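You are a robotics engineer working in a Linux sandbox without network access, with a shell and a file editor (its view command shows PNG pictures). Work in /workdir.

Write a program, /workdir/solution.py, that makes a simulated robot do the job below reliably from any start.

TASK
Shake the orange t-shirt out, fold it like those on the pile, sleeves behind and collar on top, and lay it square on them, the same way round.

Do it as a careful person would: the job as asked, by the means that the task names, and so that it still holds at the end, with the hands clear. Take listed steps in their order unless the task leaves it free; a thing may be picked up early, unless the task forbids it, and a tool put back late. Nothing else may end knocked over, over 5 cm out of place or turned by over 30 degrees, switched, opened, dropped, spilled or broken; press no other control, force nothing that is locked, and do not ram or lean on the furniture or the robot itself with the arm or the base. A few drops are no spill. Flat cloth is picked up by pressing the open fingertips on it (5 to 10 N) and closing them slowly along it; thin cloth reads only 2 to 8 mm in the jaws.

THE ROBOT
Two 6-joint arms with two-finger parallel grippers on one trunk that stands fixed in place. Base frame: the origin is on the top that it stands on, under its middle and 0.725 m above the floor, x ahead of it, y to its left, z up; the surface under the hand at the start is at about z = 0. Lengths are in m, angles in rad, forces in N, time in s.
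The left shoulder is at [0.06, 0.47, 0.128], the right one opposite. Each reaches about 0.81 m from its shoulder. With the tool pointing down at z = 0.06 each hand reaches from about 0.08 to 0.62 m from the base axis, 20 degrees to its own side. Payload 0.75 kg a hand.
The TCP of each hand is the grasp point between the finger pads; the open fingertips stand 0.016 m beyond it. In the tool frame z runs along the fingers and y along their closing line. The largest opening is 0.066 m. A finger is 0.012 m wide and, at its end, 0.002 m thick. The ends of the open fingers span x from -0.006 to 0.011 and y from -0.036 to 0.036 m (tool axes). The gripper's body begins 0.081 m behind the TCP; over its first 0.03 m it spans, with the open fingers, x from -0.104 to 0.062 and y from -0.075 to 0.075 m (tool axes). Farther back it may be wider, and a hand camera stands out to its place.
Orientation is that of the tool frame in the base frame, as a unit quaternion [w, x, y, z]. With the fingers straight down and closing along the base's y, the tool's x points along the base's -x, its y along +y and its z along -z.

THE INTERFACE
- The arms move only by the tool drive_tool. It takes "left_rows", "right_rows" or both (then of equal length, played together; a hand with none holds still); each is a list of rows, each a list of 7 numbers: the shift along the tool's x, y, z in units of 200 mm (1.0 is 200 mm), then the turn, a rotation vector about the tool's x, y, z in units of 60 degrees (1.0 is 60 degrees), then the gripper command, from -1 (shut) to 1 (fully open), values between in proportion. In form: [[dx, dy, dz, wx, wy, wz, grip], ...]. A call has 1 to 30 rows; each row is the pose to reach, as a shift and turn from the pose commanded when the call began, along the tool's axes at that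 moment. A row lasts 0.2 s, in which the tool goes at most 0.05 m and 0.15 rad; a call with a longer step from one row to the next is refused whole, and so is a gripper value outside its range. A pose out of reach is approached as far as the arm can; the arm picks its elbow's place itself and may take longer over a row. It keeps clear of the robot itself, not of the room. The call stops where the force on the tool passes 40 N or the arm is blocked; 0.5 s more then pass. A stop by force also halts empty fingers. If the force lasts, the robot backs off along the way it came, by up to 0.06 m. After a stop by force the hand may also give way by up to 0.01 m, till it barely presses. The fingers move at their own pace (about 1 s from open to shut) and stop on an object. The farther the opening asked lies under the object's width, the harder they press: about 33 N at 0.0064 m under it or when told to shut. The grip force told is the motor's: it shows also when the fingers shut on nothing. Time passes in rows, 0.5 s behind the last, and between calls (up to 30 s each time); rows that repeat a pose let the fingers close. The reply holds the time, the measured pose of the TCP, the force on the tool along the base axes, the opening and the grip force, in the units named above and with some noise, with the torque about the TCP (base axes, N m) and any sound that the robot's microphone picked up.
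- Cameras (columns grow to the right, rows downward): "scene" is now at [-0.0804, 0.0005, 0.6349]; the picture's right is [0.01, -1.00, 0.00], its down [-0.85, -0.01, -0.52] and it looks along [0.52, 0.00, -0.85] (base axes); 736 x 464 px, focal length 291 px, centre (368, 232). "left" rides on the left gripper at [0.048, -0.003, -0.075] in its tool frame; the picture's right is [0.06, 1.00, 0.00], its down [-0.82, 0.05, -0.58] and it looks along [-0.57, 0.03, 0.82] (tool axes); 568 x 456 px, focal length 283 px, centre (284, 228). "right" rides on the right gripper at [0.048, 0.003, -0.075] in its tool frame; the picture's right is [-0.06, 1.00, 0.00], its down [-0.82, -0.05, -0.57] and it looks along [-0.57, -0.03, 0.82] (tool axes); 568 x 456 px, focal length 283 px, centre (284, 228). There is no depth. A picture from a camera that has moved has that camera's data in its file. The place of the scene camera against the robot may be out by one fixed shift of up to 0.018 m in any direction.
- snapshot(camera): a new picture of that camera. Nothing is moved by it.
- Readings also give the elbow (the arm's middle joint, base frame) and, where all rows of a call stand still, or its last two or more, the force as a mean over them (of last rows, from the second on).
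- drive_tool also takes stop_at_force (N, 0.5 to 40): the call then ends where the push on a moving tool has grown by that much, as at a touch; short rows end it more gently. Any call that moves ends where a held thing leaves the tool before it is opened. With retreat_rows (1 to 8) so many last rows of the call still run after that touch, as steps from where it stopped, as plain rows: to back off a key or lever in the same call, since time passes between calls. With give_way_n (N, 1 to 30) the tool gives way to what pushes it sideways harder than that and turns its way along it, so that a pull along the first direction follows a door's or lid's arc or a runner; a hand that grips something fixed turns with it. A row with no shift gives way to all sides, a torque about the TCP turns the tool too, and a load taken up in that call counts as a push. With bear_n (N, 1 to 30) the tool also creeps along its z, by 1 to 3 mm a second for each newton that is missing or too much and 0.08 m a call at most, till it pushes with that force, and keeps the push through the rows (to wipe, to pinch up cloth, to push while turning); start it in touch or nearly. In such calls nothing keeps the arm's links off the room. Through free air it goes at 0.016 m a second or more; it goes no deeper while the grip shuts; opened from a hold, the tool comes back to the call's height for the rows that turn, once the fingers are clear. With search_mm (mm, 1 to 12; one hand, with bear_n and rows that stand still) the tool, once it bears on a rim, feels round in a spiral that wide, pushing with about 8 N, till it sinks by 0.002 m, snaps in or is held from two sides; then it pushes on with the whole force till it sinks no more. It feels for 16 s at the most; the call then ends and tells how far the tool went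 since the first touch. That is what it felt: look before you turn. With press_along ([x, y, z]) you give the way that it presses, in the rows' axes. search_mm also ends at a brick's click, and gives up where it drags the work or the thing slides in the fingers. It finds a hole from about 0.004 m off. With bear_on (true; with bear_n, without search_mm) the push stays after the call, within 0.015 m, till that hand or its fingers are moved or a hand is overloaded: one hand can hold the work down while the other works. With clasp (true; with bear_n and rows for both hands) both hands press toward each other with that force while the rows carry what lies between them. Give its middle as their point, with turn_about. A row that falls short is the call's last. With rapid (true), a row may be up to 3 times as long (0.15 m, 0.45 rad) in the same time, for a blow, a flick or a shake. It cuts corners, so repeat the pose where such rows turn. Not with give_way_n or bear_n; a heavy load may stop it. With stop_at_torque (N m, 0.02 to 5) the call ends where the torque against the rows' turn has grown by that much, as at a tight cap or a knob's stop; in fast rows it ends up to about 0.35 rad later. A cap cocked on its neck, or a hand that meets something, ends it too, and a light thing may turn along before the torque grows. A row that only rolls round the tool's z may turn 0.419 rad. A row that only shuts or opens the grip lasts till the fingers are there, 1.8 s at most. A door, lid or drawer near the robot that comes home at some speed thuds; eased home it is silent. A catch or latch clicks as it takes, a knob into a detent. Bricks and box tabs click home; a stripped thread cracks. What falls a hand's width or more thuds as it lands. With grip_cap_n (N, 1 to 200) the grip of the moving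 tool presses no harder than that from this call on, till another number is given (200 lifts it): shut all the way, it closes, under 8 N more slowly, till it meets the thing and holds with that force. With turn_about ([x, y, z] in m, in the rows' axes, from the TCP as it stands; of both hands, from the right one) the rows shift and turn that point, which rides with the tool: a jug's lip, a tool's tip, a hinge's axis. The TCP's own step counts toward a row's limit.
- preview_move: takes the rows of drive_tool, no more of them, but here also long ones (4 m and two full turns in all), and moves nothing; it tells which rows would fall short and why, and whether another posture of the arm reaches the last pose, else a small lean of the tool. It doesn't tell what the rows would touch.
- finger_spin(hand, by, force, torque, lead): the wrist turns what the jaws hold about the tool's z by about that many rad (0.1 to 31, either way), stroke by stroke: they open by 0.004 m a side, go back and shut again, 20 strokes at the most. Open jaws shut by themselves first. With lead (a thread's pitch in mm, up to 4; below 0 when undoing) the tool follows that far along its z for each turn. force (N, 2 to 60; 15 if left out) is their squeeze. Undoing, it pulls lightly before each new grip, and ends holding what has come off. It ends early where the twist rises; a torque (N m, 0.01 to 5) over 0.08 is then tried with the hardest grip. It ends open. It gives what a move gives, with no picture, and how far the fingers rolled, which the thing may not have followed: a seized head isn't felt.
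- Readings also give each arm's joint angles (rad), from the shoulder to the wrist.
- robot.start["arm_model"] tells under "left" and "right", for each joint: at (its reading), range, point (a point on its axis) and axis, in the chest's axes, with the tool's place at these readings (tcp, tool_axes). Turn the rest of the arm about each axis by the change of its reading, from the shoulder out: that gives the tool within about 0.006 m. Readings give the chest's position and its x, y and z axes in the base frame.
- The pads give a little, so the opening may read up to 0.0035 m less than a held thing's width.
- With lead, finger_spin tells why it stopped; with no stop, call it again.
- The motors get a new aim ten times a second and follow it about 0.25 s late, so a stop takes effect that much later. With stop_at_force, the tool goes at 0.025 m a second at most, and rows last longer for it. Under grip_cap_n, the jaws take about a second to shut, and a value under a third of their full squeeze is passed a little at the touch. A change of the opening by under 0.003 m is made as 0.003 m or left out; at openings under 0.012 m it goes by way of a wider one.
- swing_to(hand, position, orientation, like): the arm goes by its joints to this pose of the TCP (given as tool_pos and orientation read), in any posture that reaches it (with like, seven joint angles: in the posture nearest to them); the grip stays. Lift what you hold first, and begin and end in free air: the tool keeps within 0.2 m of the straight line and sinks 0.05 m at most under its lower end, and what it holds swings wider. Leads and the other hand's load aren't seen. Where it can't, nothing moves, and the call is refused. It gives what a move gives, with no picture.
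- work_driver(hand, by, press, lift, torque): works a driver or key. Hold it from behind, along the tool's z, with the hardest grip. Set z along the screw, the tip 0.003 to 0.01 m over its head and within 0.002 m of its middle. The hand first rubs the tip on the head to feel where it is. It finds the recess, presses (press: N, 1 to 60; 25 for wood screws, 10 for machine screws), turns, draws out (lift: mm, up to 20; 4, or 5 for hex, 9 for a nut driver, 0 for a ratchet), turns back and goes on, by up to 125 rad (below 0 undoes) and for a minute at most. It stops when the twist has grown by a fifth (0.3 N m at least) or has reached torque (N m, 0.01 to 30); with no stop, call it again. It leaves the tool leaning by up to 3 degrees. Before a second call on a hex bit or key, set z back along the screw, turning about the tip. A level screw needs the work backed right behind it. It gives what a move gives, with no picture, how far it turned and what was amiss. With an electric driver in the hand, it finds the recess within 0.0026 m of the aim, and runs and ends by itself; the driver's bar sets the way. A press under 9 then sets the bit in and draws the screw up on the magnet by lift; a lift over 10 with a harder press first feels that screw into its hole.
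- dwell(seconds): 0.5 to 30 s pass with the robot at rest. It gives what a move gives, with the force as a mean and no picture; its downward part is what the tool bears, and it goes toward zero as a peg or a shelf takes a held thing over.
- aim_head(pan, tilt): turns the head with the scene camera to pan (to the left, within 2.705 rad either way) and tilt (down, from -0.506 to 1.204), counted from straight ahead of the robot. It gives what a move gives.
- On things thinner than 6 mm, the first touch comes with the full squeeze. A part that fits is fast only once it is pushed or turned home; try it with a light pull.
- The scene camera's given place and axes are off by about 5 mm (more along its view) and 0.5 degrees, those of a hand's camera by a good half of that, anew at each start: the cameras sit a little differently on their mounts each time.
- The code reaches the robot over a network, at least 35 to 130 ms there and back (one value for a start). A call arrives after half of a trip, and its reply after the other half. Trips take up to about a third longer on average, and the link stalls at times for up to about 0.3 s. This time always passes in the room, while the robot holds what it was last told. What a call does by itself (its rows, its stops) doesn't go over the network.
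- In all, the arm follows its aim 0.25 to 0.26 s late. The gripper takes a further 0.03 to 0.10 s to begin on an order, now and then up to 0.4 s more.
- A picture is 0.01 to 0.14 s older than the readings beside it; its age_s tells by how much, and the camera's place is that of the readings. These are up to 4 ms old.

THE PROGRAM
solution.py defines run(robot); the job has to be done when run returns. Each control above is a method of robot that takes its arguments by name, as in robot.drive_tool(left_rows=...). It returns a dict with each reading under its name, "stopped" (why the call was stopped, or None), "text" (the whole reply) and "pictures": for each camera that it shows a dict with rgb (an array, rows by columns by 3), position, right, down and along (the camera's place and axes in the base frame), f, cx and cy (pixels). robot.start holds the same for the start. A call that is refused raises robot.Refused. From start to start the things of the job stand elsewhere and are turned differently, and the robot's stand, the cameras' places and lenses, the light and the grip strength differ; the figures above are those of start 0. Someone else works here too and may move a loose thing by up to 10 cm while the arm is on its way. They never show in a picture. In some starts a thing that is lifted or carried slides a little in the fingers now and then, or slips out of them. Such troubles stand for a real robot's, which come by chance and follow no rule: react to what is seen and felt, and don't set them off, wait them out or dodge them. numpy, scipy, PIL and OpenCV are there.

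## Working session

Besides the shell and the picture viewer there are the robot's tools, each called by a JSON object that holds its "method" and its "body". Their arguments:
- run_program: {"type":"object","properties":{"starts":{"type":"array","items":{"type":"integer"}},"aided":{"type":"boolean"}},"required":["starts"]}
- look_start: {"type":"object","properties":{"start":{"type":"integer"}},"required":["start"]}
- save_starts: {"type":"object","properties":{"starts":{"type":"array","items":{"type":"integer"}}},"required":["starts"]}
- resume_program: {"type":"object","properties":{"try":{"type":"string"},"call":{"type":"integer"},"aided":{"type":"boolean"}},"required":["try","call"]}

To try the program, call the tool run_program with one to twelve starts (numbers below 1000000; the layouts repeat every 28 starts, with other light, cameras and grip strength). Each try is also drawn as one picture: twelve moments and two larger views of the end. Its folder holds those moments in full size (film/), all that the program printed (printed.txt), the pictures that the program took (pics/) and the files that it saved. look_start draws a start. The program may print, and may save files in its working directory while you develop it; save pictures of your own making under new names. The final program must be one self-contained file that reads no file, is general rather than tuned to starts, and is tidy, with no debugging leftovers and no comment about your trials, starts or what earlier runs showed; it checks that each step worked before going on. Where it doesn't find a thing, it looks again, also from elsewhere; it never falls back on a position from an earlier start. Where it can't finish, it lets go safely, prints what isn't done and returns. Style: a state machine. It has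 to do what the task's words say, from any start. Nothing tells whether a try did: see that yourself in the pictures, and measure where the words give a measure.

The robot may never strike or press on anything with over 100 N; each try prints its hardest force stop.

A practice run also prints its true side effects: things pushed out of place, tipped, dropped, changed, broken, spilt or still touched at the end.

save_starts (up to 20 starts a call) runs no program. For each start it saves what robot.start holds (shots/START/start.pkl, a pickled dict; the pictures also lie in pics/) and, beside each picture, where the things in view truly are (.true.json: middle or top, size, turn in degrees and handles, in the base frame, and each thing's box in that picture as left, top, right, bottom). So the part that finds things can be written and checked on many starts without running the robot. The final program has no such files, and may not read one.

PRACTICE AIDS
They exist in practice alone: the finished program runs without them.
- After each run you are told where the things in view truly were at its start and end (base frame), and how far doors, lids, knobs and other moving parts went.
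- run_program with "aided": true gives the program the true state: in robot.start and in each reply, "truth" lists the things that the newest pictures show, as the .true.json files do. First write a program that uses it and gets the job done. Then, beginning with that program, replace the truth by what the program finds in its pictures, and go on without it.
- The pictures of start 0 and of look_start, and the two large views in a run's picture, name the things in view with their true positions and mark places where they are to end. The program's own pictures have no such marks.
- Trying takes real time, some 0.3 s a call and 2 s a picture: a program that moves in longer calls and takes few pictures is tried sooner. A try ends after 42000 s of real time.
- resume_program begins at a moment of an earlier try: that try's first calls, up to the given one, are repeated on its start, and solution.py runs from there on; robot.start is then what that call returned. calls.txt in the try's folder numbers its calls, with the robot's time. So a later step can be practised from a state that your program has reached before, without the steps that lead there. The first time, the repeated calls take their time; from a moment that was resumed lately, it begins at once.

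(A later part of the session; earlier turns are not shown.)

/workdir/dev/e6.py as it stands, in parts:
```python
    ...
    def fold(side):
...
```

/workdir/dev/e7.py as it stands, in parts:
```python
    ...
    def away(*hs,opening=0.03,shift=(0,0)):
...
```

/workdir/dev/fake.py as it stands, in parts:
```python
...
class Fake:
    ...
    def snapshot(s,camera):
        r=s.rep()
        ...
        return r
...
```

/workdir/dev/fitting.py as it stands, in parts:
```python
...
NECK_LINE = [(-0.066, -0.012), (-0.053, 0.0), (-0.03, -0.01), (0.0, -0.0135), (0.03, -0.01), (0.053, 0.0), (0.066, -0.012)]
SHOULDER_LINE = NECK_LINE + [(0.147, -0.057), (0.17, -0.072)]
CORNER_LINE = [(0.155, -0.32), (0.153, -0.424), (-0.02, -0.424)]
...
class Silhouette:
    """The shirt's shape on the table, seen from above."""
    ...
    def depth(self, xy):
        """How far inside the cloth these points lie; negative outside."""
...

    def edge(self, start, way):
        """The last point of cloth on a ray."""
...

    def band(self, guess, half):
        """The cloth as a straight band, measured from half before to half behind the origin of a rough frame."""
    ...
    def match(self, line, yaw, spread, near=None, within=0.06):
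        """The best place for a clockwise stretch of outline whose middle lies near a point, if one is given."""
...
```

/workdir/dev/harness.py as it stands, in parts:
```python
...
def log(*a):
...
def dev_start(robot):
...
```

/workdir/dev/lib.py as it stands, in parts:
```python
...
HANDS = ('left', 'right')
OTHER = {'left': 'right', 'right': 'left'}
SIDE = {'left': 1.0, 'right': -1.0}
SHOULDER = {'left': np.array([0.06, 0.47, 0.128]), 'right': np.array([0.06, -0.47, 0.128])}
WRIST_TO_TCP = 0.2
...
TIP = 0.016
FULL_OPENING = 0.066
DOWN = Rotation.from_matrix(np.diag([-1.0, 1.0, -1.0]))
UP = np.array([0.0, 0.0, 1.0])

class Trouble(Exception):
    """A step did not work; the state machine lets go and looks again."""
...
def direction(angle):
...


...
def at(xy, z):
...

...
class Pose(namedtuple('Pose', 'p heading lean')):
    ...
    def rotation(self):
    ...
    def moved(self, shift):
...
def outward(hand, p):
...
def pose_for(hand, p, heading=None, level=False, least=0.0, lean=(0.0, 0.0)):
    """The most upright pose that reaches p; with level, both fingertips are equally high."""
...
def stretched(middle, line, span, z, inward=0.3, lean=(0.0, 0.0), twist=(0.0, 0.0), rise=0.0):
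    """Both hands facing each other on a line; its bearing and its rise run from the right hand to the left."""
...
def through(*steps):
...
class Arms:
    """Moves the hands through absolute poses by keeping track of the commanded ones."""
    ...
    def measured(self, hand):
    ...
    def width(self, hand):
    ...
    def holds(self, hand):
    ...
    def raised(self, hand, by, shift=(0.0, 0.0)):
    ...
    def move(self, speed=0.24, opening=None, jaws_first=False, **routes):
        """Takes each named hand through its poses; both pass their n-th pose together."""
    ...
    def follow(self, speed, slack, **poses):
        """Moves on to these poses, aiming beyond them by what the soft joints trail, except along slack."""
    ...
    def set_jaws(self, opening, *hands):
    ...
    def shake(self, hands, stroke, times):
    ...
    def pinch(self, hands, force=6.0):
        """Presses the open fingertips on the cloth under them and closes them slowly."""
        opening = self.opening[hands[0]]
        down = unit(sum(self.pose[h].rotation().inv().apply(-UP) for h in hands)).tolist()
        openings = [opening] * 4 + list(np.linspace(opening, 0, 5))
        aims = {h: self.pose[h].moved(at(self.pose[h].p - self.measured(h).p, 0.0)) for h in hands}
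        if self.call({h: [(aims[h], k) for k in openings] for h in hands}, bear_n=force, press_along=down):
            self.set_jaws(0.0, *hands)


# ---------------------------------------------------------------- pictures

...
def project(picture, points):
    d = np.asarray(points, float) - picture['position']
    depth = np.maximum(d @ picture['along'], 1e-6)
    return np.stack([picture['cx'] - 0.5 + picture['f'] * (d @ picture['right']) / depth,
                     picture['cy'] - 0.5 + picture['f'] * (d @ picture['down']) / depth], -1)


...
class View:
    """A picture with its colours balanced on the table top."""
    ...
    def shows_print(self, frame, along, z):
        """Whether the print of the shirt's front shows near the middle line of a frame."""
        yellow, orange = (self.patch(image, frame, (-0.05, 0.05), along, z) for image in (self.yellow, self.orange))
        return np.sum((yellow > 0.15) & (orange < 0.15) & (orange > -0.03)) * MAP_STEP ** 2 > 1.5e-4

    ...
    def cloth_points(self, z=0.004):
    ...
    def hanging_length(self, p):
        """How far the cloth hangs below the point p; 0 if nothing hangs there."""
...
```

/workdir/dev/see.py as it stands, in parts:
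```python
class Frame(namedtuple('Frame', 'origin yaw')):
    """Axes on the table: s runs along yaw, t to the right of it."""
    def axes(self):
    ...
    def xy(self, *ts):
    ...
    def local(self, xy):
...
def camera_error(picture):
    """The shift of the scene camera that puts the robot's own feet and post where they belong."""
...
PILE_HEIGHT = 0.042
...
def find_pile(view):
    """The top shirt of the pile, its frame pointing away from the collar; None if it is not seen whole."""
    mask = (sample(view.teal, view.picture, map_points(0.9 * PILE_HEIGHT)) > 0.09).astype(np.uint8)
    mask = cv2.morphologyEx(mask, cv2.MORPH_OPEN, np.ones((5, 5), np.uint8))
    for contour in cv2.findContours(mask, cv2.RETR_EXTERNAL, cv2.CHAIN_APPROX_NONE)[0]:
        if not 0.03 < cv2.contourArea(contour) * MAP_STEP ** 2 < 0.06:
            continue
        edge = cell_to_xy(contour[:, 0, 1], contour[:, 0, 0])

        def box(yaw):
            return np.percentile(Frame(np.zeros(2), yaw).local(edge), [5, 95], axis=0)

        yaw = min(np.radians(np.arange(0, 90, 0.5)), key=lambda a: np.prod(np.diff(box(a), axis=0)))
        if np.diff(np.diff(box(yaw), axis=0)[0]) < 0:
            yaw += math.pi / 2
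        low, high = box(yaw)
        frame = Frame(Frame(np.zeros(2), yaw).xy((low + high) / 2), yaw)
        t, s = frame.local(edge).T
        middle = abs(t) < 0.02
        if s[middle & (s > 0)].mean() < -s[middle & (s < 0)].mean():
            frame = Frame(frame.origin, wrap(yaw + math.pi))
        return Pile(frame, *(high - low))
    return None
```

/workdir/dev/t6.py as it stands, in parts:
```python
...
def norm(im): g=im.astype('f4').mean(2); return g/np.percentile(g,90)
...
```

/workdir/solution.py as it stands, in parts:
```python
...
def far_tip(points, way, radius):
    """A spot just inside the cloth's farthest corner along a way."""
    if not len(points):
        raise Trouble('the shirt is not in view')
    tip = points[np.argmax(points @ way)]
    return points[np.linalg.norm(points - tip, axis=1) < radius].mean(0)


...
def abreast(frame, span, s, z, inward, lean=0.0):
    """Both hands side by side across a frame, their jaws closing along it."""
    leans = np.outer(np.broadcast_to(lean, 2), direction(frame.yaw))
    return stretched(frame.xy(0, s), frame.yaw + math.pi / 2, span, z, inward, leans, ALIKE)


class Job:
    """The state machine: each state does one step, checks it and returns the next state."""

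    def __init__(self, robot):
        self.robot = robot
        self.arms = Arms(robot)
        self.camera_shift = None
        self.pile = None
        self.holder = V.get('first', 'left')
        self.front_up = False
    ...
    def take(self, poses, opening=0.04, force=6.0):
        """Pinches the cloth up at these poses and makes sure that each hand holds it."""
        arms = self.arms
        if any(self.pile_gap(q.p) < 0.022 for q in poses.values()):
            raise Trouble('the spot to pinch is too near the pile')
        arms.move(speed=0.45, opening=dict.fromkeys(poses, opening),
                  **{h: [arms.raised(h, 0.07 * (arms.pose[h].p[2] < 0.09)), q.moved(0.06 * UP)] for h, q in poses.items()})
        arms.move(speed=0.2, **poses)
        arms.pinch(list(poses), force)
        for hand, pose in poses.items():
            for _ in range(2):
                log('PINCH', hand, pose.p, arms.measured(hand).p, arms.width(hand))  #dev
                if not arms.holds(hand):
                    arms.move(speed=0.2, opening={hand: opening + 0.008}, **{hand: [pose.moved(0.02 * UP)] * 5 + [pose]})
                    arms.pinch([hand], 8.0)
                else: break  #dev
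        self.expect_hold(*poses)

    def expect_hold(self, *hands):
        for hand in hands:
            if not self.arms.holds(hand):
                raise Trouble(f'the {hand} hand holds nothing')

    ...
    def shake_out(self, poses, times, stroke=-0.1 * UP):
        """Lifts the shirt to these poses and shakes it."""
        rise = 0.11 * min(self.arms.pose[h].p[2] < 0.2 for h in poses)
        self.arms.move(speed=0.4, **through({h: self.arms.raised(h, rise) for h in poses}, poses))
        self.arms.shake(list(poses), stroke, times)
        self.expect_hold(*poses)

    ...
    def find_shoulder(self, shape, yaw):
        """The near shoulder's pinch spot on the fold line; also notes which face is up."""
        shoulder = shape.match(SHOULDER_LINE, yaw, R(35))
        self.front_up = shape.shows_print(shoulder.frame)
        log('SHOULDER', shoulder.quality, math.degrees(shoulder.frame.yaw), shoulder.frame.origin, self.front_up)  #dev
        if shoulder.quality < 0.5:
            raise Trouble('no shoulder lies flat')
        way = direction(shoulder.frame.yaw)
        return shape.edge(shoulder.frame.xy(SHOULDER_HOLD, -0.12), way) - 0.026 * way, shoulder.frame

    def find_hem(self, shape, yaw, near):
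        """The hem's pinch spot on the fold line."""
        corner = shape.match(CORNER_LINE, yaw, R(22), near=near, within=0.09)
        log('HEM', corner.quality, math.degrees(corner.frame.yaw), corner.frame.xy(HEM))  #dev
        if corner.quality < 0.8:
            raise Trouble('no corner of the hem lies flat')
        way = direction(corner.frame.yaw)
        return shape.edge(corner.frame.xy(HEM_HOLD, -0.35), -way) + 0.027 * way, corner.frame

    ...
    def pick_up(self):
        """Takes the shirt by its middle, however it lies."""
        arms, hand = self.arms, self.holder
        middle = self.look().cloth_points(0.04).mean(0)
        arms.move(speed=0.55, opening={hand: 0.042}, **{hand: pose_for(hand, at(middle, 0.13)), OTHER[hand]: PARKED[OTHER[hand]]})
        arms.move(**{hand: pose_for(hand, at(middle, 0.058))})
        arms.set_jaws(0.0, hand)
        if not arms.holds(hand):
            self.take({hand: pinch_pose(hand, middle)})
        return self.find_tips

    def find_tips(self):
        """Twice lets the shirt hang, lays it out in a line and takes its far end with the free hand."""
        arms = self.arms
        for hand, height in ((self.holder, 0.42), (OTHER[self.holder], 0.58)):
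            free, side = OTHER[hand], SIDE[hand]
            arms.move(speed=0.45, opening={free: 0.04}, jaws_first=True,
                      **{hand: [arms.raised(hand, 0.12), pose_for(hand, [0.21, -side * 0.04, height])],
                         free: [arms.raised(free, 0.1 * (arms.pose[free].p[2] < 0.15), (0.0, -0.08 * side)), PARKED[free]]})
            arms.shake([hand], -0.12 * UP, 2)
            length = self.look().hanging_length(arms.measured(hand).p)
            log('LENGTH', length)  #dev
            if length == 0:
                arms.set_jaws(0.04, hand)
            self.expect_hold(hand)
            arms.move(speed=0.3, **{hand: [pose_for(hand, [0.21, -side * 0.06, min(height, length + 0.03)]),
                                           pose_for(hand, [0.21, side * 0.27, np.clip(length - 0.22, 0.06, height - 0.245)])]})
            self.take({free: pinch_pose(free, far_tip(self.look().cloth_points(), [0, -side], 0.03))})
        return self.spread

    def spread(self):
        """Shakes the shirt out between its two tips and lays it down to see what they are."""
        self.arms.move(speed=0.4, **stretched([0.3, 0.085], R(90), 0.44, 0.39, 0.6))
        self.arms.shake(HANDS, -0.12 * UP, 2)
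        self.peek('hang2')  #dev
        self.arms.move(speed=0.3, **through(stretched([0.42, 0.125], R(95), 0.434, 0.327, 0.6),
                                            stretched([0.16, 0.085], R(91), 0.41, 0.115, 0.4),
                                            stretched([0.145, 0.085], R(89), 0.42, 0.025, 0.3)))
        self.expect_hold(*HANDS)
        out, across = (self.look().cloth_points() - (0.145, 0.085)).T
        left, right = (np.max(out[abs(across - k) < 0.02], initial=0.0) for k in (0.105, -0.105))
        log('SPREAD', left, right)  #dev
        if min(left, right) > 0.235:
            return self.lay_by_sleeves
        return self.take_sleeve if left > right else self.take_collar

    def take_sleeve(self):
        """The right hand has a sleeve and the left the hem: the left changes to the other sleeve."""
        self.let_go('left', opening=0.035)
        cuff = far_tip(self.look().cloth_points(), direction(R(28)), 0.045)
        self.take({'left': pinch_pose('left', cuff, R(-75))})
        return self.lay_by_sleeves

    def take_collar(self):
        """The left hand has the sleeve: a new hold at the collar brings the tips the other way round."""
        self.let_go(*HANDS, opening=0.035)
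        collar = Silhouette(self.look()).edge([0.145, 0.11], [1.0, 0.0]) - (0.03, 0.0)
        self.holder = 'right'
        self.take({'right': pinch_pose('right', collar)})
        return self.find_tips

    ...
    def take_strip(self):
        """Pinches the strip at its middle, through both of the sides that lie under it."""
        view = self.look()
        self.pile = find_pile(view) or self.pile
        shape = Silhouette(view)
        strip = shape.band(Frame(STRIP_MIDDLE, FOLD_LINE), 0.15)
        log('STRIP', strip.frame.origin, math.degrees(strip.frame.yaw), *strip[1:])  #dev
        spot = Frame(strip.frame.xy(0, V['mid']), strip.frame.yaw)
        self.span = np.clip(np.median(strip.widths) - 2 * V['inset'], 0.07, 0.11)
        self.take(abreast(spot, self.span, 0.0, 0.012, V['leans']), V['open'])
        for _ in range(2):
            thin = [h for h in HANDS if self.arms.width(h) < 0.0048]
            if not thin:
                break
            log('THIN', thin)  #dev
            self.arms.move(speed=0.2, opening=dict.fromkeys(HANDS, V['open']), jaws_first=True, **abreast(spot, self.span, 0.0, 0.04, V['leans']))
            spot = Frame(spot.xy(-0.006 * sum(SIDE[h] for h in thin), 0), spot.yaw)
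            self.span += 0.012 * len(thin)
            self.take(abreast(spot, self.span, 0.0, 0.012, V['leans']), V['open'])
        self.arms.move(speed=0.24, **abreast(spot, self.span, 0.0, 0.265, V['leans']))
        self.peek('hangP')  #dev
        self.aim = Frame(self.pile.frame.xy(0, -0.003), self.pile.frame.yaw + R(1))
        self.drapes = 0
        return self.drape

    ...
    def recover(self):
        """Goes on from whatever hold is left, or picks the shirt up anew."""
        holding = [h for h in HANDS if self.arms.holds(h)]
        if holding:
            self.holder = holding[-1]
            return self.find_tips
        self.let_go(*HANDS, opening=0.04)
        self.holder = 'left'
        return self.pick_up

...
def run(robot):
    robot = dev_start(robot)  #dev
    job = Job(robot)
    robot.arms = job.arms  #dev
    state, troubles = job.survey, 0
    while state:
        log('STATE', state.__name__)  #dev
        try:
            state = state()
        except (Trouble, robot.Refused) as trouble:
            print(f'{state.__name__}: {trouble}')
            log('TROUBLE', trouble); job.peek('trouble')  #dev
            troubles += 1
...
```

```bash
cd /workdir/dev; python3 - <<'E'
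s=open('lib.py').read()
s=s.replace('''        aims = {h: self.pose[h].moved(at(self.pose[h].p - self.measured(h).p, 0.0)) for h in hands}
''','''        aims = {}
        for hand in hands:
            pose = self.pose[hand]
            lag = (pose.p - self.measured(hand).p)[:2]
            aims[hand] = pose.moved(at(lag - PRESS_CREEP * direction(outward(hand, pose.p)), 0.0))
''')
s=s.replace("FULL_OPENING = 0.066\n","FULL_OPENING = 0.066\nPRESS_CREEP = 0.0025    # a soft arm stretches by this much when it presses down\n")
open('lib.py','w').write(s)
E
cat > job.py <<'E'


# ---------------------------------------------------------------- the job

R = math.radians
SHOULDER_HOLD = 0.1     # the holds for the side fold lie this far from the shirt's middle
HEM_HOLD = 0.074
SLEEVE_SPAN = 0.445     # spans between the fingertips that leave the cloth just taut
DIAGONAL_SPAN = 0.384
HELD_LENGTH = 0.359
LAY_LINE = R(70)        # bearing of the line between the hands when the collar is laid out
STRIP = Frame(np.array([0.218, -0.018]), R(62))     # where the shirt is folded to a strip; s runs toward the hem
HELD_WIDTHS = (0.168, 0.17)     # of that strip at the hem and at the collar, while the hands still hold it
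STRIP_HEIGHTS = (0.004, 0.012)  # heights between which the cloth's outline lies
PACKET_HEIGHTS = (0.046, 0.066)
ALIKE = (0.0, -math.pi)         # the twist that has both hands face the same way, so that they fit close together
PARKED = {h: pose_for(h, [0.2, SIDE[h] * 0.4, 0.24]) for h in HANDS}
HEAD_AIMS = ((0.1, 1.08), (-0.4, 0.95), (0.7, 0.95))
MOST_REPEATS = 2
MOST_TROUBLES = 6


def far_tip(points, way, radius):
    """A spot just inside the cloth's farthest corner along a way."""
    if not len(points):
        raise Trouble('the shirt is not in view')
    tip = points[np.argmax(points @ way)]
    return points[np.linalg.norm(points - tip, axis=1) < radius].mean(0)


def pinch_pose(hand, xy, heading=None):
    return pose_for(hand, at(xy, TIP + 0.009), heading, level=True)


def abreast(frame, span, s, z, inward, lean=0.0):
    """Both hands side by side across a frame, their jaws closing along it."""
    return stretched(frame.xy(0, s), frame.yaw + math.pi / 2, span, z, inward, lean * direction(frame.yaw), ALIKE)


def match_shoulder(shape):
    return shape.match(SHOULDER_LINE, LAY_LINE + R(142), R(27), near=(0.165, -0.07), within=0.08)


def neck_offset(shape, frame, s):
    """How far to the right of a frame's middle line the neck lies, at the end that is near s."""
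    neck = shape.match(NECK_LINE, frame.yaw + math.pi, R(15), near=frame.xy(0, s), within=0.05)
    return frame.local(neck.frame.origin)[0]


def expect(holds, otherwise):
    if not holds:
        raise Trouble(otherwise)


class Job:
    """The state machine: each state does one step, checks it and returns the next state."""

    def __init__(self, robot):
        self.robot = robot
        self.arms = Arms(robot)
        self.camera_shift = None
        self.pile = None
        self.holder = 'left'        # the hand that the shirt hangs from first
        self.first_hang = 0.42
        self.front_up = True
        self.turn_heights = None    # of the hem and the shoulder where the side fold turns back
        self.span = None            # between the holds on the strip
        self.aim = None             # the frame that the shirt is drawn along on the pile
        self.repeats = 0
        self.troubles = 0

    def step(self, state):
        """Runs one state and gives the next."""
        log('STATE', state.__name__)  #dev
        try:
            following = state()
        except (Trouble, self.robot.Refused) as trouble:
            print(f'{state.__name__}: {trouble}')
            log('TROUBLE', trouble); self.peek('trouble')  #dev
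            self.troubles += 1
            if state == self.give_up:
                return None
            following = self.recover if self.may_start_over(-1) else self.give_up
        self.repeats = self.repeats + 1 if following == state else 0
        return following

    def may_start_over(self, spare=0):
        if self.arms.reading['clock'] > V['limit']: return False  #dev
        return self.troubles + spare < MOST_TROUBLES

    def again(self, state, why):
        """The same step once more, with the holds as they are."""
        expect(self.repeats < MOST_REPEATS, why)
        print(f'{state.__name__}: {why}; once more')
        log('AGAIN', why)  #dev
        return state

    # ---- looking

    def look(self):
        picture = self.robot.snapshot(camera='scene')['pictures']['scene']
        if self.camera_shift is None:
            self.camera_shift = camera_error(picture)
            log('CAM', self.camera_shift)  #dev
        return View(dict(picture, position=picture['position'] + self.camera_shift))

    def aim_head(self, pan, tilt):
        self.robot.aim_head(pan=pan, tilt=tilt)

    def search(self, find, what):
        """Looks for a thing; where it does not show, again with the hands out of the way and to either side."""
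        found = find(self.look())
        if found is None:
            self.arms.move(speed=0.4, **PARKED)
            for aim in HEAD_AIMS:
                if found is None:
                    self.aim_head(*aim)
                    found = find(self.look())
            self.aim_head(*HEAD_AIMS[0])
        expect(found is not None, f'{what} is not to be seen within reach')
        return found

    def pile_gap(self, xy):
        beyond = abs(self.pile.frame.local(xy)) - (self.pile.width / 2, self.pile.length / 2)
        return np.linalg.norm(np.maximum(beyond, 0), axis=-1)

    def find_middle(self, view):
        """A spot well inside the cloth and near its middle, off the pile if there is one."""
        shape = Silhouette(view, [0.04])
        points = shape.points[shape.depth(shape.points) > 0.025]
        points = points[(abs(np.linalg.norm(points, axis=1) - 0.35) < 0.25) & (self.pile.frame.local(points)[:, 0] < 0.07)]
        if not len(points):
            return None
        on_pile = self.pile_gap(points) < 0.04
        return points[np.argmin(np.linalg.norm(points - shape.points.mean(0), axis=1) + on_pile)]

    def measure_packet(self):
        """The shirt on the pile: its edges and its neck in the pile's frame, and what is wrong with it."""
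        view, pile = self.look(), self.pile
        shape = Silhouette(view, PACKET_HEIGHTS)
        expect(len(shape.points), 'the shirt is not in view')
        edges = np.percentile(pile.frame.local(shape.points), [0.1, 99.9], axis=0)
        neck = neck_offset(shape, pile.frame, -pile.length / 2)
        log('PACKET', edges.T.ravel(), 'w', edges[1, 0] - edges[0, 0], 'neck', neck, 'pile', pile.width, pile.length)  #dev
        return Packet(*edges.T.ravel(), neck, view.shows_print(pile.frame, (-0.04, 0.08), 0.065))

    # ---- handling

    def take(self, poses, opening=0.04):
        """Pinches the cloth up at these poses and makes sure that each hand holds it."""
        arms = self.arms
        expect(all(self.pile_gap(q.p) > 0.022 for q in poses.values()), 'the spot to pinch is too near the pile')
        arms.move(speed=0.45, opening=dict.fromkeys(poses, opening),
                  **{h: [arms.raised(h, 0.07 * (arms.pose[h].p[2] < 0.09)), q.moved(0.06 * UP)] for h, q in poses.items()})
        arms.move(speed=0.2, **poses)
        arms.pinch(list(poses), 6.0)
        for hand, pose in poses.items():
            log('PINCH', hand, pose.p, arms.measured(hand).p, arms.width(hand))  #dev
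            for _ in range(2):
                if not arms.holds(hand):
                    arms.move(speed=0.2, opening={hand: opening + 0.008}, **{hand: [pose.moved(0.02 * UP)] * 5 + [pose]})
                    arms.pinch([hand], 8.0)
                    log('PINCH again', hand, pose.p, arms.measured(hand).p, arms.width(hand))  #dev
        self.expect_hold(*poses)

    def expect_hold(self, *hands):
        for hand in hands:
            expect(self.arms.holds(hand), f'the {hand} hand holds nothing')

    def let_go(self, *hands, opening=0.04, shift=(0.0, 0.0), to=PARKED):
        arms = self.arms
        arms.move(speed=0.4, opening=dict.fromkeys(hands, opening), jaws_first=True,
                  **{h: [arms.raised(h, 0.012, shift), arms.raised(h, 0.1 * (arms.pose[h].p[2] < 0.2), shift), to[h]]
                     for h in hands})

    def shake_out(self, poses, times):
        """Lifts the shirt to these poses and shakes it."""
        rise = 0.11 * min(self.arms.pose[h].p[2] < 0.2 for h in poses)
        self.arms.move(speed=0.4, **through({h: self.arms.raised(h, rise) for h in poses}, poses))
        self.arms.shake(list(poses), -0.1 * UP, times)
        self.expect_hold(*poses)

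    def over_pile(self, s, z, lean=0.0):
        return abreast(self.aim, self.span, s, z, V['over'], lean)

    # ---- states

    def survey(self):
        self.aim_head(*HEAD_AIMS[0])
        self.pile = self.search(find_pile, 'the pile')
        log('PILE', self.pile.frame.origin, math.degrees(self.pile.frame.yaw))  #dev
        return self.pick_up

    def pick_up(self):
        """Takes the shirt by its middle, however it lies."""
        arms = self.arms
        middle = self.search(self.find_middle, 'the shirt')
        hand = self.holder = 'left' if middle[1] > 0.4 * middle[0] - 0.2 else 'right'
        height = 0.058 if self.pile_gap(middle) > 0.02 else PILE_HEIGHT + 0.026
        arms.move(speed=0.55, opening={hand: 0.042}, **{**PARKED, hand: pose_for(hand, at(middle, height + 0.072))})
        arms.move(**{hand: pose_for(hand, at(middle, height))})
        arms.set_jaws(0.0, hand)
        if not arms.holds(hand):
            self.take({hand: pinch_pose(hand, middle)})
        self.first_hang = 0.42
        return self.find_tips

    def find_tips(self):
        """Twice lets the shirt hang, lays it out in a line and takes its far end with the free hand."""
        arms = self.arms
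        for hand, height in ((self.holder, self.first_hang), (OTHER[self.holder], 0.58)):
            free, side = OTHER[hand], SIDE[hand]
            low = {h: arms.pose[h].p[2] < 0.15 for h in HANDS}
            arms.move(speed=0.45, opening={free: 0.04}, jaws_first=True,
                      **{hand: [arms.raised(hand, 0.12 * low[hand]), pose_for(hand, [0.21, -side * 0.04, height])],
                         free: [arms.raised(free, 0.1 * low[free], (0.0, -0.08 * side)), PARKED[free]]})
            arms.shake([hand], -0.12 * UP, 2)
            length = self.look().hanging_length(arms.measured(hand).p)
            log('LENGTH', length)  #dev
            if length == 0:
                arms.set_jaws(0.04, hand)
            self.expect_hold(hand)
            arms.move(speed=0.3, **{hand: [pose_for(hand, [0.21, -side * 0.06, min(height, length + 0.03)]),
                                           pose_for(hand, [0.21, side * 0.27, np.clip(length - 0.22, 0.06, height - 0.245)])]})
            self.expect_hold(hand)
            self.take({free: pinch_pose(free, far_tip(self.look().cloth_points(), [0, -side], 0.03))})
        return self.spread

    def spread(self):
        """Shakes the shirt out between its two tips and lays it down to see what they are."""
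        self.arms.move(speed=0.4, **stretched([0.3, 0.085], R(90), 0.44, 0.39, 0.6))
        self.arms.shake(HANDS, -0.12 * UP, 2)
        self.peek('hang2')  #dev
        self.expect_hold(*HANDS)
        self.arms.move(speed=0.3, **through(stretched([0.42, 0.125], R(95), 0.434, 0.327, 0.6),
                                            stretched([0.16, 0.085], R(91), 0.41, 0.115, 0.4),
                                            stretched([0.145, 0.085], R(89), 0.42, 0.025, 0.3)))
        self.expect_hold(*HANDS)
        out, across = (self.look().cloth_points() - (0.145, 0.085)).T
        left, right = (np.max(out[abs(across - k) < 0.02], initial=0.0) for k in (0.105, -0.105))
        log('SPREAD', left, right)  #dev
        if min(left, right) > 0.235:
            return self.lay_by_sleeves
        return self.take_sleeve if left > right else self.take_collar

    def take_sleeve(self):
        """The right hand has a sleeve and the left the hem: the left changes to the other sleeve."""
        self.let_go('left', opening=0.035)
        cuff = far_tip(self.look().cloth_points(), direction(R(28)), 0.045)
        self.take({'left': pinch_pose('left', cuff, R(-75))})
        return self.lay_by_sleeves

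    def take_collar(self):
        """The left hand has the sleeve: a new hold at the collar brings the tips the other way round."""
        self.let_go(*HANDS, opening=0.035)
        collar = Silhouette(self.look()).edge([0.145, 0.11], [1.0, 0.0]) - (0.03, 0.0)
        self.holder, self.first_hang = 'right', 0.46
        self.take({'right': pinch_pose('right', collar)})
        return self.find_tips

    def lay_by_sleeves(self):
        """Shakes the shirt out by its sleeves and draws it toward the robot, so that the hem lies flat."""
        span = min(SLEEVE_SPAN, self.arms.span() + 0.04)

        def line(out, z, inward):
            return stretched((0.41, 0.17) + out * direction(R(10)), R(100), span, z, inward)

        self.shake_out(line(-0.05, 0.41, 0.6), 2)
        self.arms.move(speed=0.3, **through(line(0.02, 0.325, 0.5), line(-0.09, 0.285, 0.4), line(-0.26, 0.165, 0.1)))
        self.expect_hold(*HANDS)
        self.peek('hemheld')  #dev
        return self.take_hem

    def take_hem(self):
        """The left hand changes from its sleeve to the hem, on the line of the first side fold."""
        self.arms.move(speed=0.45, opening={'left': 0.04}, jaws_first=True, left=pose_for('left', [0.14, 0.32, 0.28]))
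        shape = Silhouette(self.look())
        corner, quality = shape.match(CORNER_LINE, R(200), R(22), near=(0.31, 0.25), within=0.09)
        log('HEM', quality, math.degrees(corner.yaw), corner.xy(CORNER_LINE[1]))  #dev
        expect(quality > 0.8, 'no corner of the hem lies flat')
        way = direction(corner.yaw)
        spot = shape.edge(corner.xy(HEM_HOLD, -0.35), -way) + 0.028 * way
        self.take({'left': pinch_pose('left', spot, corner.yaw - 2 * math.pi)})
        return self.lay_by_diagonal

    def lay_by_diagonal(self):
        """Shakes the shirt out by the hem and the far sleeve and draws it away, so that the collar lies flat."""
        span, twist = min(DIAGONAL_SPAN, self.arms.span()), (R(-45), 0.0)
        ground = Frame(np.zeros(2), LAY_LINE)

        def line(out, z, inward):
            return stretched(ground.xy(out, 0.09), LAY_LINE, span, z, inward, twist=twist)

        self.shake_out(stretched(ground.xy(0.24, 0.15), LAY_LINE, 0.61 * span, 0.42, (0.3, 0.7), twist=twist, rise=0.71 * span), 3)
        self.shake_out(line(0.24, 0.44, 0.45), 2)
        self.peek('hangA')  #dev
        self.arms.move(speed=0.3, **line(0.085, 0.365, 0.45))
        self.arms.move(speed=0.24, **through(line(0.085, 0.325, 0.4), line(0.17, 0.275, 0.35),
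                                             line(0.28, 0.19, 0.3), line(0.4, 0.09, 0.2)))
        self.expect_hold(*HANDS)
        quality = match_shoulder(Silhouette(self.look())).quality
        log('YOKE', quality)  #dev
        if quality < 0.78:
            return self.again(self.lay_by_diagonal, 'the collar does not lie flat')
        return self.take_shoulder

    def take_shoulder(self):
        """The right hand changes from its sleeve to the shoulder, on the line of the first side fold."""
        self.let_go('right', to={'right': pose_for('right', [0.22, -0.28, 0.2], R(45))})
        view = self.look()
        shape = Silhouette(view)
        yoke, quality = match_shoulder(shape)
        self.front_up = view.shows_print(yoke, (-0.18, -0.07), 0.01)
        log('SHOULDER', quality, math.degrees(yoke.yaw), yoke.origin, self.front_up)  #dev
        expect(quality > 0.76, 'no shoulder lies flat')
        way = direction(yoke.yaw)
        spot = shape.edge(yoke.xy(SHOULDER_HOLD, -0.12), way) - 0.027 * way
        self.take({'right': pinch_pose('right', spot, yoke.yaw - math.pi - R(3))})
        self.turn_heights = np.array([0.184, 0.19])
        return self.fold_sides

    def fold_sides(self):
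        """Held along one fold line, the shirt is laid there and back, which puts both sides and sleeves under it."""
        side = 1 if self.front_up else -1
        back = -side * STRIP.axes()[0]
        turn, rise = self.turn_heights.mean(), self.turn_heights[0] - self.turn_heights[1]

        def line(near, z, inward=0.3, lean=0.0, rise=0.0):
            leans = -lean * np.outer((0.35, 0.25), back)
            return stretched(STRIP.origin + near * back, STRIP.yaw, HELD_LENGTH, z, inward, leans, rise=rise)

        self.shake_out(stretched(STRIP.origin + 0.06, STRIP.yaw, HELD_LENGTH, 0.44, 0.45), 3)
        self.arms.move(speed=0.3, **line(0.075, 0.365, 0.4))
        self.arms.move(speed=0.2, **through(line(0.075, 0.335, 0.4), line(0.02, 0.3), line(-0.06, turn + 0.05, rise=0.6 * rise),
                                            line(-0.135, turn, rise=rise)))
        self.arms.move(speed=0.2, **through(line(-0.07, turn - 0.03, lean=0.4), line(-0.02, 0.087, (0.1, 0.3), 0.9),
                                            line(0.025, 0.04, (0.1, 0.3), 1.0), line(0.076, 0.02, (0.1, 0.3), 1.0)))
        self.expect_hold(*HANDS)
        view = self.look()
        if not view.shows_print(STRIP, (-0.15, -0.03), 0.015):
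            self.front_up = not self.front_up
            return self.again(self.fold_sides, 'the front is not on top')
        widths = Silhouette(view, STRIP_HEIGHTS).band(Frame(STRIP.xy(0, 0.02), STRIP.yaw), 0.09).widths
        excess = np.polyval(np.polyfit(np.linspace(-0.07, 0.11, len(widths)), widths, 1), (0.15, -0.15)) - HELD_WIDTHS
        creases = view.creases(STRIP, sorted((0.0, side * 0.08)), (-0.17, 0.0), 0.012)
        log('HELD', widths, excess, 1e4 * creases, self.turn_heights)  #dev
        if self.repeats < MOST_REPEATS and (creases > 2e-4 or any(abs(excess) > (0.012, 0.008))):
            self.turn_heights -= np.clip(0.8 * excess, -0.012, 0.012)
            return self.again(self.fold_sides, 'the sides are not folded evenly')
        self.let_go(*HANDS, opening=0.024, shift=0.018 * back)
        return self.take_strip

    def take_strip(self):
        """Pinches the strip at its middle, through both of the sides that lie under it."""
        view = self.look()
        self.pile = find_pile(view) or self.search(find_pile, 'the pile')
        shape = Silhouette(view, STRIP_HEIGHTS)
        strip = shape.band(STRIP, 0.15)
        neck, creases = neck_offset(shape, strip.frame, -strip.length / 2), view.creases(strip.frame, (-0.08, 0.08), (-0.17, 0.18), 0.012)
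        log('STRIP', strip.frame.origin, math.degrees(strip.frame.yaw), *strip[1:], 'neck', neck, 'creases', 1e4 * creases)  #dev
        expect(0.405 < strip.length < 0.45 and strip.ragged < 0.025 and 0.14 < min(strip.widths), 'the sides are not folded in')
        if self.may_start_over():
            expect(0.155 < min(strip.widths) and max(strip.widths) < 0.192 and strip.ragged < 0.012 and creases < 3.5e-4
                   and abs(neck) < 0.018, 'the sides are not folded neatly')
        spot = Frame(strip.frame.xy(0, V['mid']), strip.frame.yaw)
        span = np.clip(np.median(strip.widths) - 2 * V['inset'], 0.075, 0.11)
        self.take(abreast(spot, span, 0.0, 0.012, V['leans']), 0.056)
        for _ in range(2):
            missed = [h for h in HANDS if self.arms.width(h) < 0.0048]
            if missed:
                log('THIN', missed)  #dev
                self.arms.move(speed=0.2, opening=dict.fromkeys(HANDS, 0.056), jaws_first=True, **abreast(spot, span, 0.0, 0.04, V['leans']))
                spot = Frame(spot.xy(-0.006 * sum(SIDE[h] for h in missed), 0), spot.yaw)
                span += 0.012 * len(missed)
                self.take(abreast(spot, span, 0.0, 0.012, V['leans']), 0.056)
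        self.span = span + V['taut']
        self.arms.move(speed=0.24, **abreast(spot, self.span, 0.0, 0.29, V['leans']))
        self.expect_hold(*HANDS)
        self.peek('hangP')  #dev
        self.aim = Frame(self.pile.frame.xy(0, -0.003), self.pile.frame.yaw + R(1.5))
        return self.drape

    def drape(self):
        """Draws the two hanging halves over the pile, from its near end to its far one, the collar's half on top."""
        arms, pile = self.arms, self.pile
        across = at(self.aim.axes()[0], 0.0)
        arms.move(speed=0.2, **through(self.over_pile(-0.145, 0.29), self.over_pile(-0.135, 0.255)))
        if not self.repeats: self.peek('ready')  #dev
        lean = V['lean3']
        for s, z, part in ((-0.065, 0.185, 0.25), (0.02, 0.112, 0.65), (0.088, 0.06, 1.0)):
            arms.follow(0.16, across, **self.over_pile(s, z, part * lean))
            log('AT', *(np.append(self.aim.local(q.p + TIP * q.rotation().apply(UP)), (q.p + TIP * q.rotation().apply(UP))[2]) for q in map(arms.measured, HANDS)), self.span)  #dev
        self.expect_hold(*HANDS)
        packet = self.measure_packet()
        middle = (packet.left + packet.right) / 2
        folded = packet.front_up and packet.right - packet.left < pile.width + 0.024
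        placed = max(-packet.left, packet.right) < pile.width / 2 + 0.021 and abs(packet.neck - middle) < 0.022
        if folded and not placed and self.repeats < 1:
            arms.move(speed=0.2, **through(self.over_pile(0.05, 0.115, 0.7 * lean), self.over_pile(-0.02, 0.2, 0.3 * lean),
                                           self.over_pile(-0.1, 0.275)))
            self.aim = Frame(self.aim.xy(-np.clip(middle, -0.015, 0.015), 0), self.aim.yaw - np.clip(2 * packet.neck, -0.07, 0.07))
            return self.again(self.drape, 'the shirt does not lie square on the pile')
        if self.may_start_over():
            expect(folded and placed, 'the shirt does not lie neatly on the pile')
        self.let_go(*HANDS, opening=0.03, shift=0.025 * direction(pile.frame.yaw))
        return self.inspect

    def inspect(self):
        """With the hands clear, compares the shirt with the pile under it."""
        packet, pile = self.measure_packet(), self.pile
        self.arms.move(speed=0.5, opening={'left': 0.066}, left=pose_for('left', at(pile.frame.xy(-0.21, 0.03), 0.09), R(-45), lean=0.55 * direction(R(-45)))); self.robot.snapshot(camera='left')  #dev
        sides = (-packet.left - pile.width / 2, packet.right - pile.width / 2)
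        ends = (-packet.near - pile.length / 2, packet.far - pile.length / 2)
        expect(packet.front_up and max(np.abs([*sides, sum(sides), *ends])) < 0.033, 'the shirt does not lie neatly on the pile')
        print('The shirt is shaken out, folded and laid on the pile.')
        return None

    def recover(self):
        """Goes on from whatever hold is left, or picks the shirt up anew."""
        if self.pile is None:
            return self.survey
        holding = [h for h in HANDS if self.arms.holds(h)][-1:]
        self.let_go(*(h for h in HANDS if h not in holding))
        if not holding:
            return self.pick_up
        self.holder, self.first_hang = holding[0], 0.58
        return self.find_tips

    def give_up(self):
        """Lays down what is still held and takes the hands away."""
        print('Not done: the shirt does not lie neatly folded on the pile.')
        if self.arms.reading['clock'] > 0: return None  #dev
        for hand in HANDS:
            if self.arms.holds(hand) and not self.arms.holds(OTHER[hand]):
                self.arms.move(speed=0.3, **{OTHER[hand]: PARKED[OTHER[hand]],
                                             hand: [self.arms.raised(hand, 0.1), pose_for(hand, [0.22, SIDE[hand] * 0.05, 0.3]),
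                                                    pose_for(hand, [0.22, SIDE[hand] * 0.12, 0.06])]})
            self.let_go(hand)
        return None

    def peek(self, tag): log('TAG', tag); self.robot.snapshot(camera='scene')  #dev


def run(robot):
    robot = dev_start(robot)  #dev
    job = Job(robot)
    robot.arms = job.arms  #dev
    state = job.survey
    while state:
        state = job.step(state)
E
sed -i "s/^Band = namedtuple.*/&\nPacket = namedtuple('Packet', 'left right near far neck front_up')/" fitting.py
python3 - <<'E'
s=open('/workdir/dev/see.py').read()
s=s.replace('''        if s[middle & (s > 0)].mean() < -s[middle & (s < 0)].mean():''','''        if abs(high[0] - low[0] - 0.192) > 0.02 or abs(high[1] - low[1] - 0.218) > 0.02:
            continue
        if s[middle & (s > 0)].mean() < -s[middle & (s < 0)].mean():''')
open('/workdir/dev/see.py','w').write(s)
E
cat > variants.py <<'E'

def variant(s):
    pick, over = [((0.62,0.03),(0.7,-0.05)), ((0.78,-0.13),(0.8,-0.05))][s%2]
    return dict(limit=100, leans=pick, over=over, inset=[0.04,0.043,0.046][s%3], taut=[0.004,0.01][s//2%2], mid=[0.002,0.006][s//4%2], lean3=[-0.45,-0.15][s//6%2])
E
cat ids.py | head -c 300
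```

```text
IDS={0: [0.3348, 0.3858, 0.3, -0.4705], 1: [0.3162, 0.4204, 0.2932, -0.4114], 2: [0.2607, 0.3864, 0.3002, -0.4698], 3: [0.3218, 0.3705, 0.3004, -0.4696], 4: [0.3367, 0.4742, 0.3003, -0.4701], 5: [0.2766, 0.3146, 0.2932, -0.4118], 6: [0.3072, 0.3771, 0.2931, -0.4114], 7: [0.2504, 0.3364, 0.2932, -0.4
```

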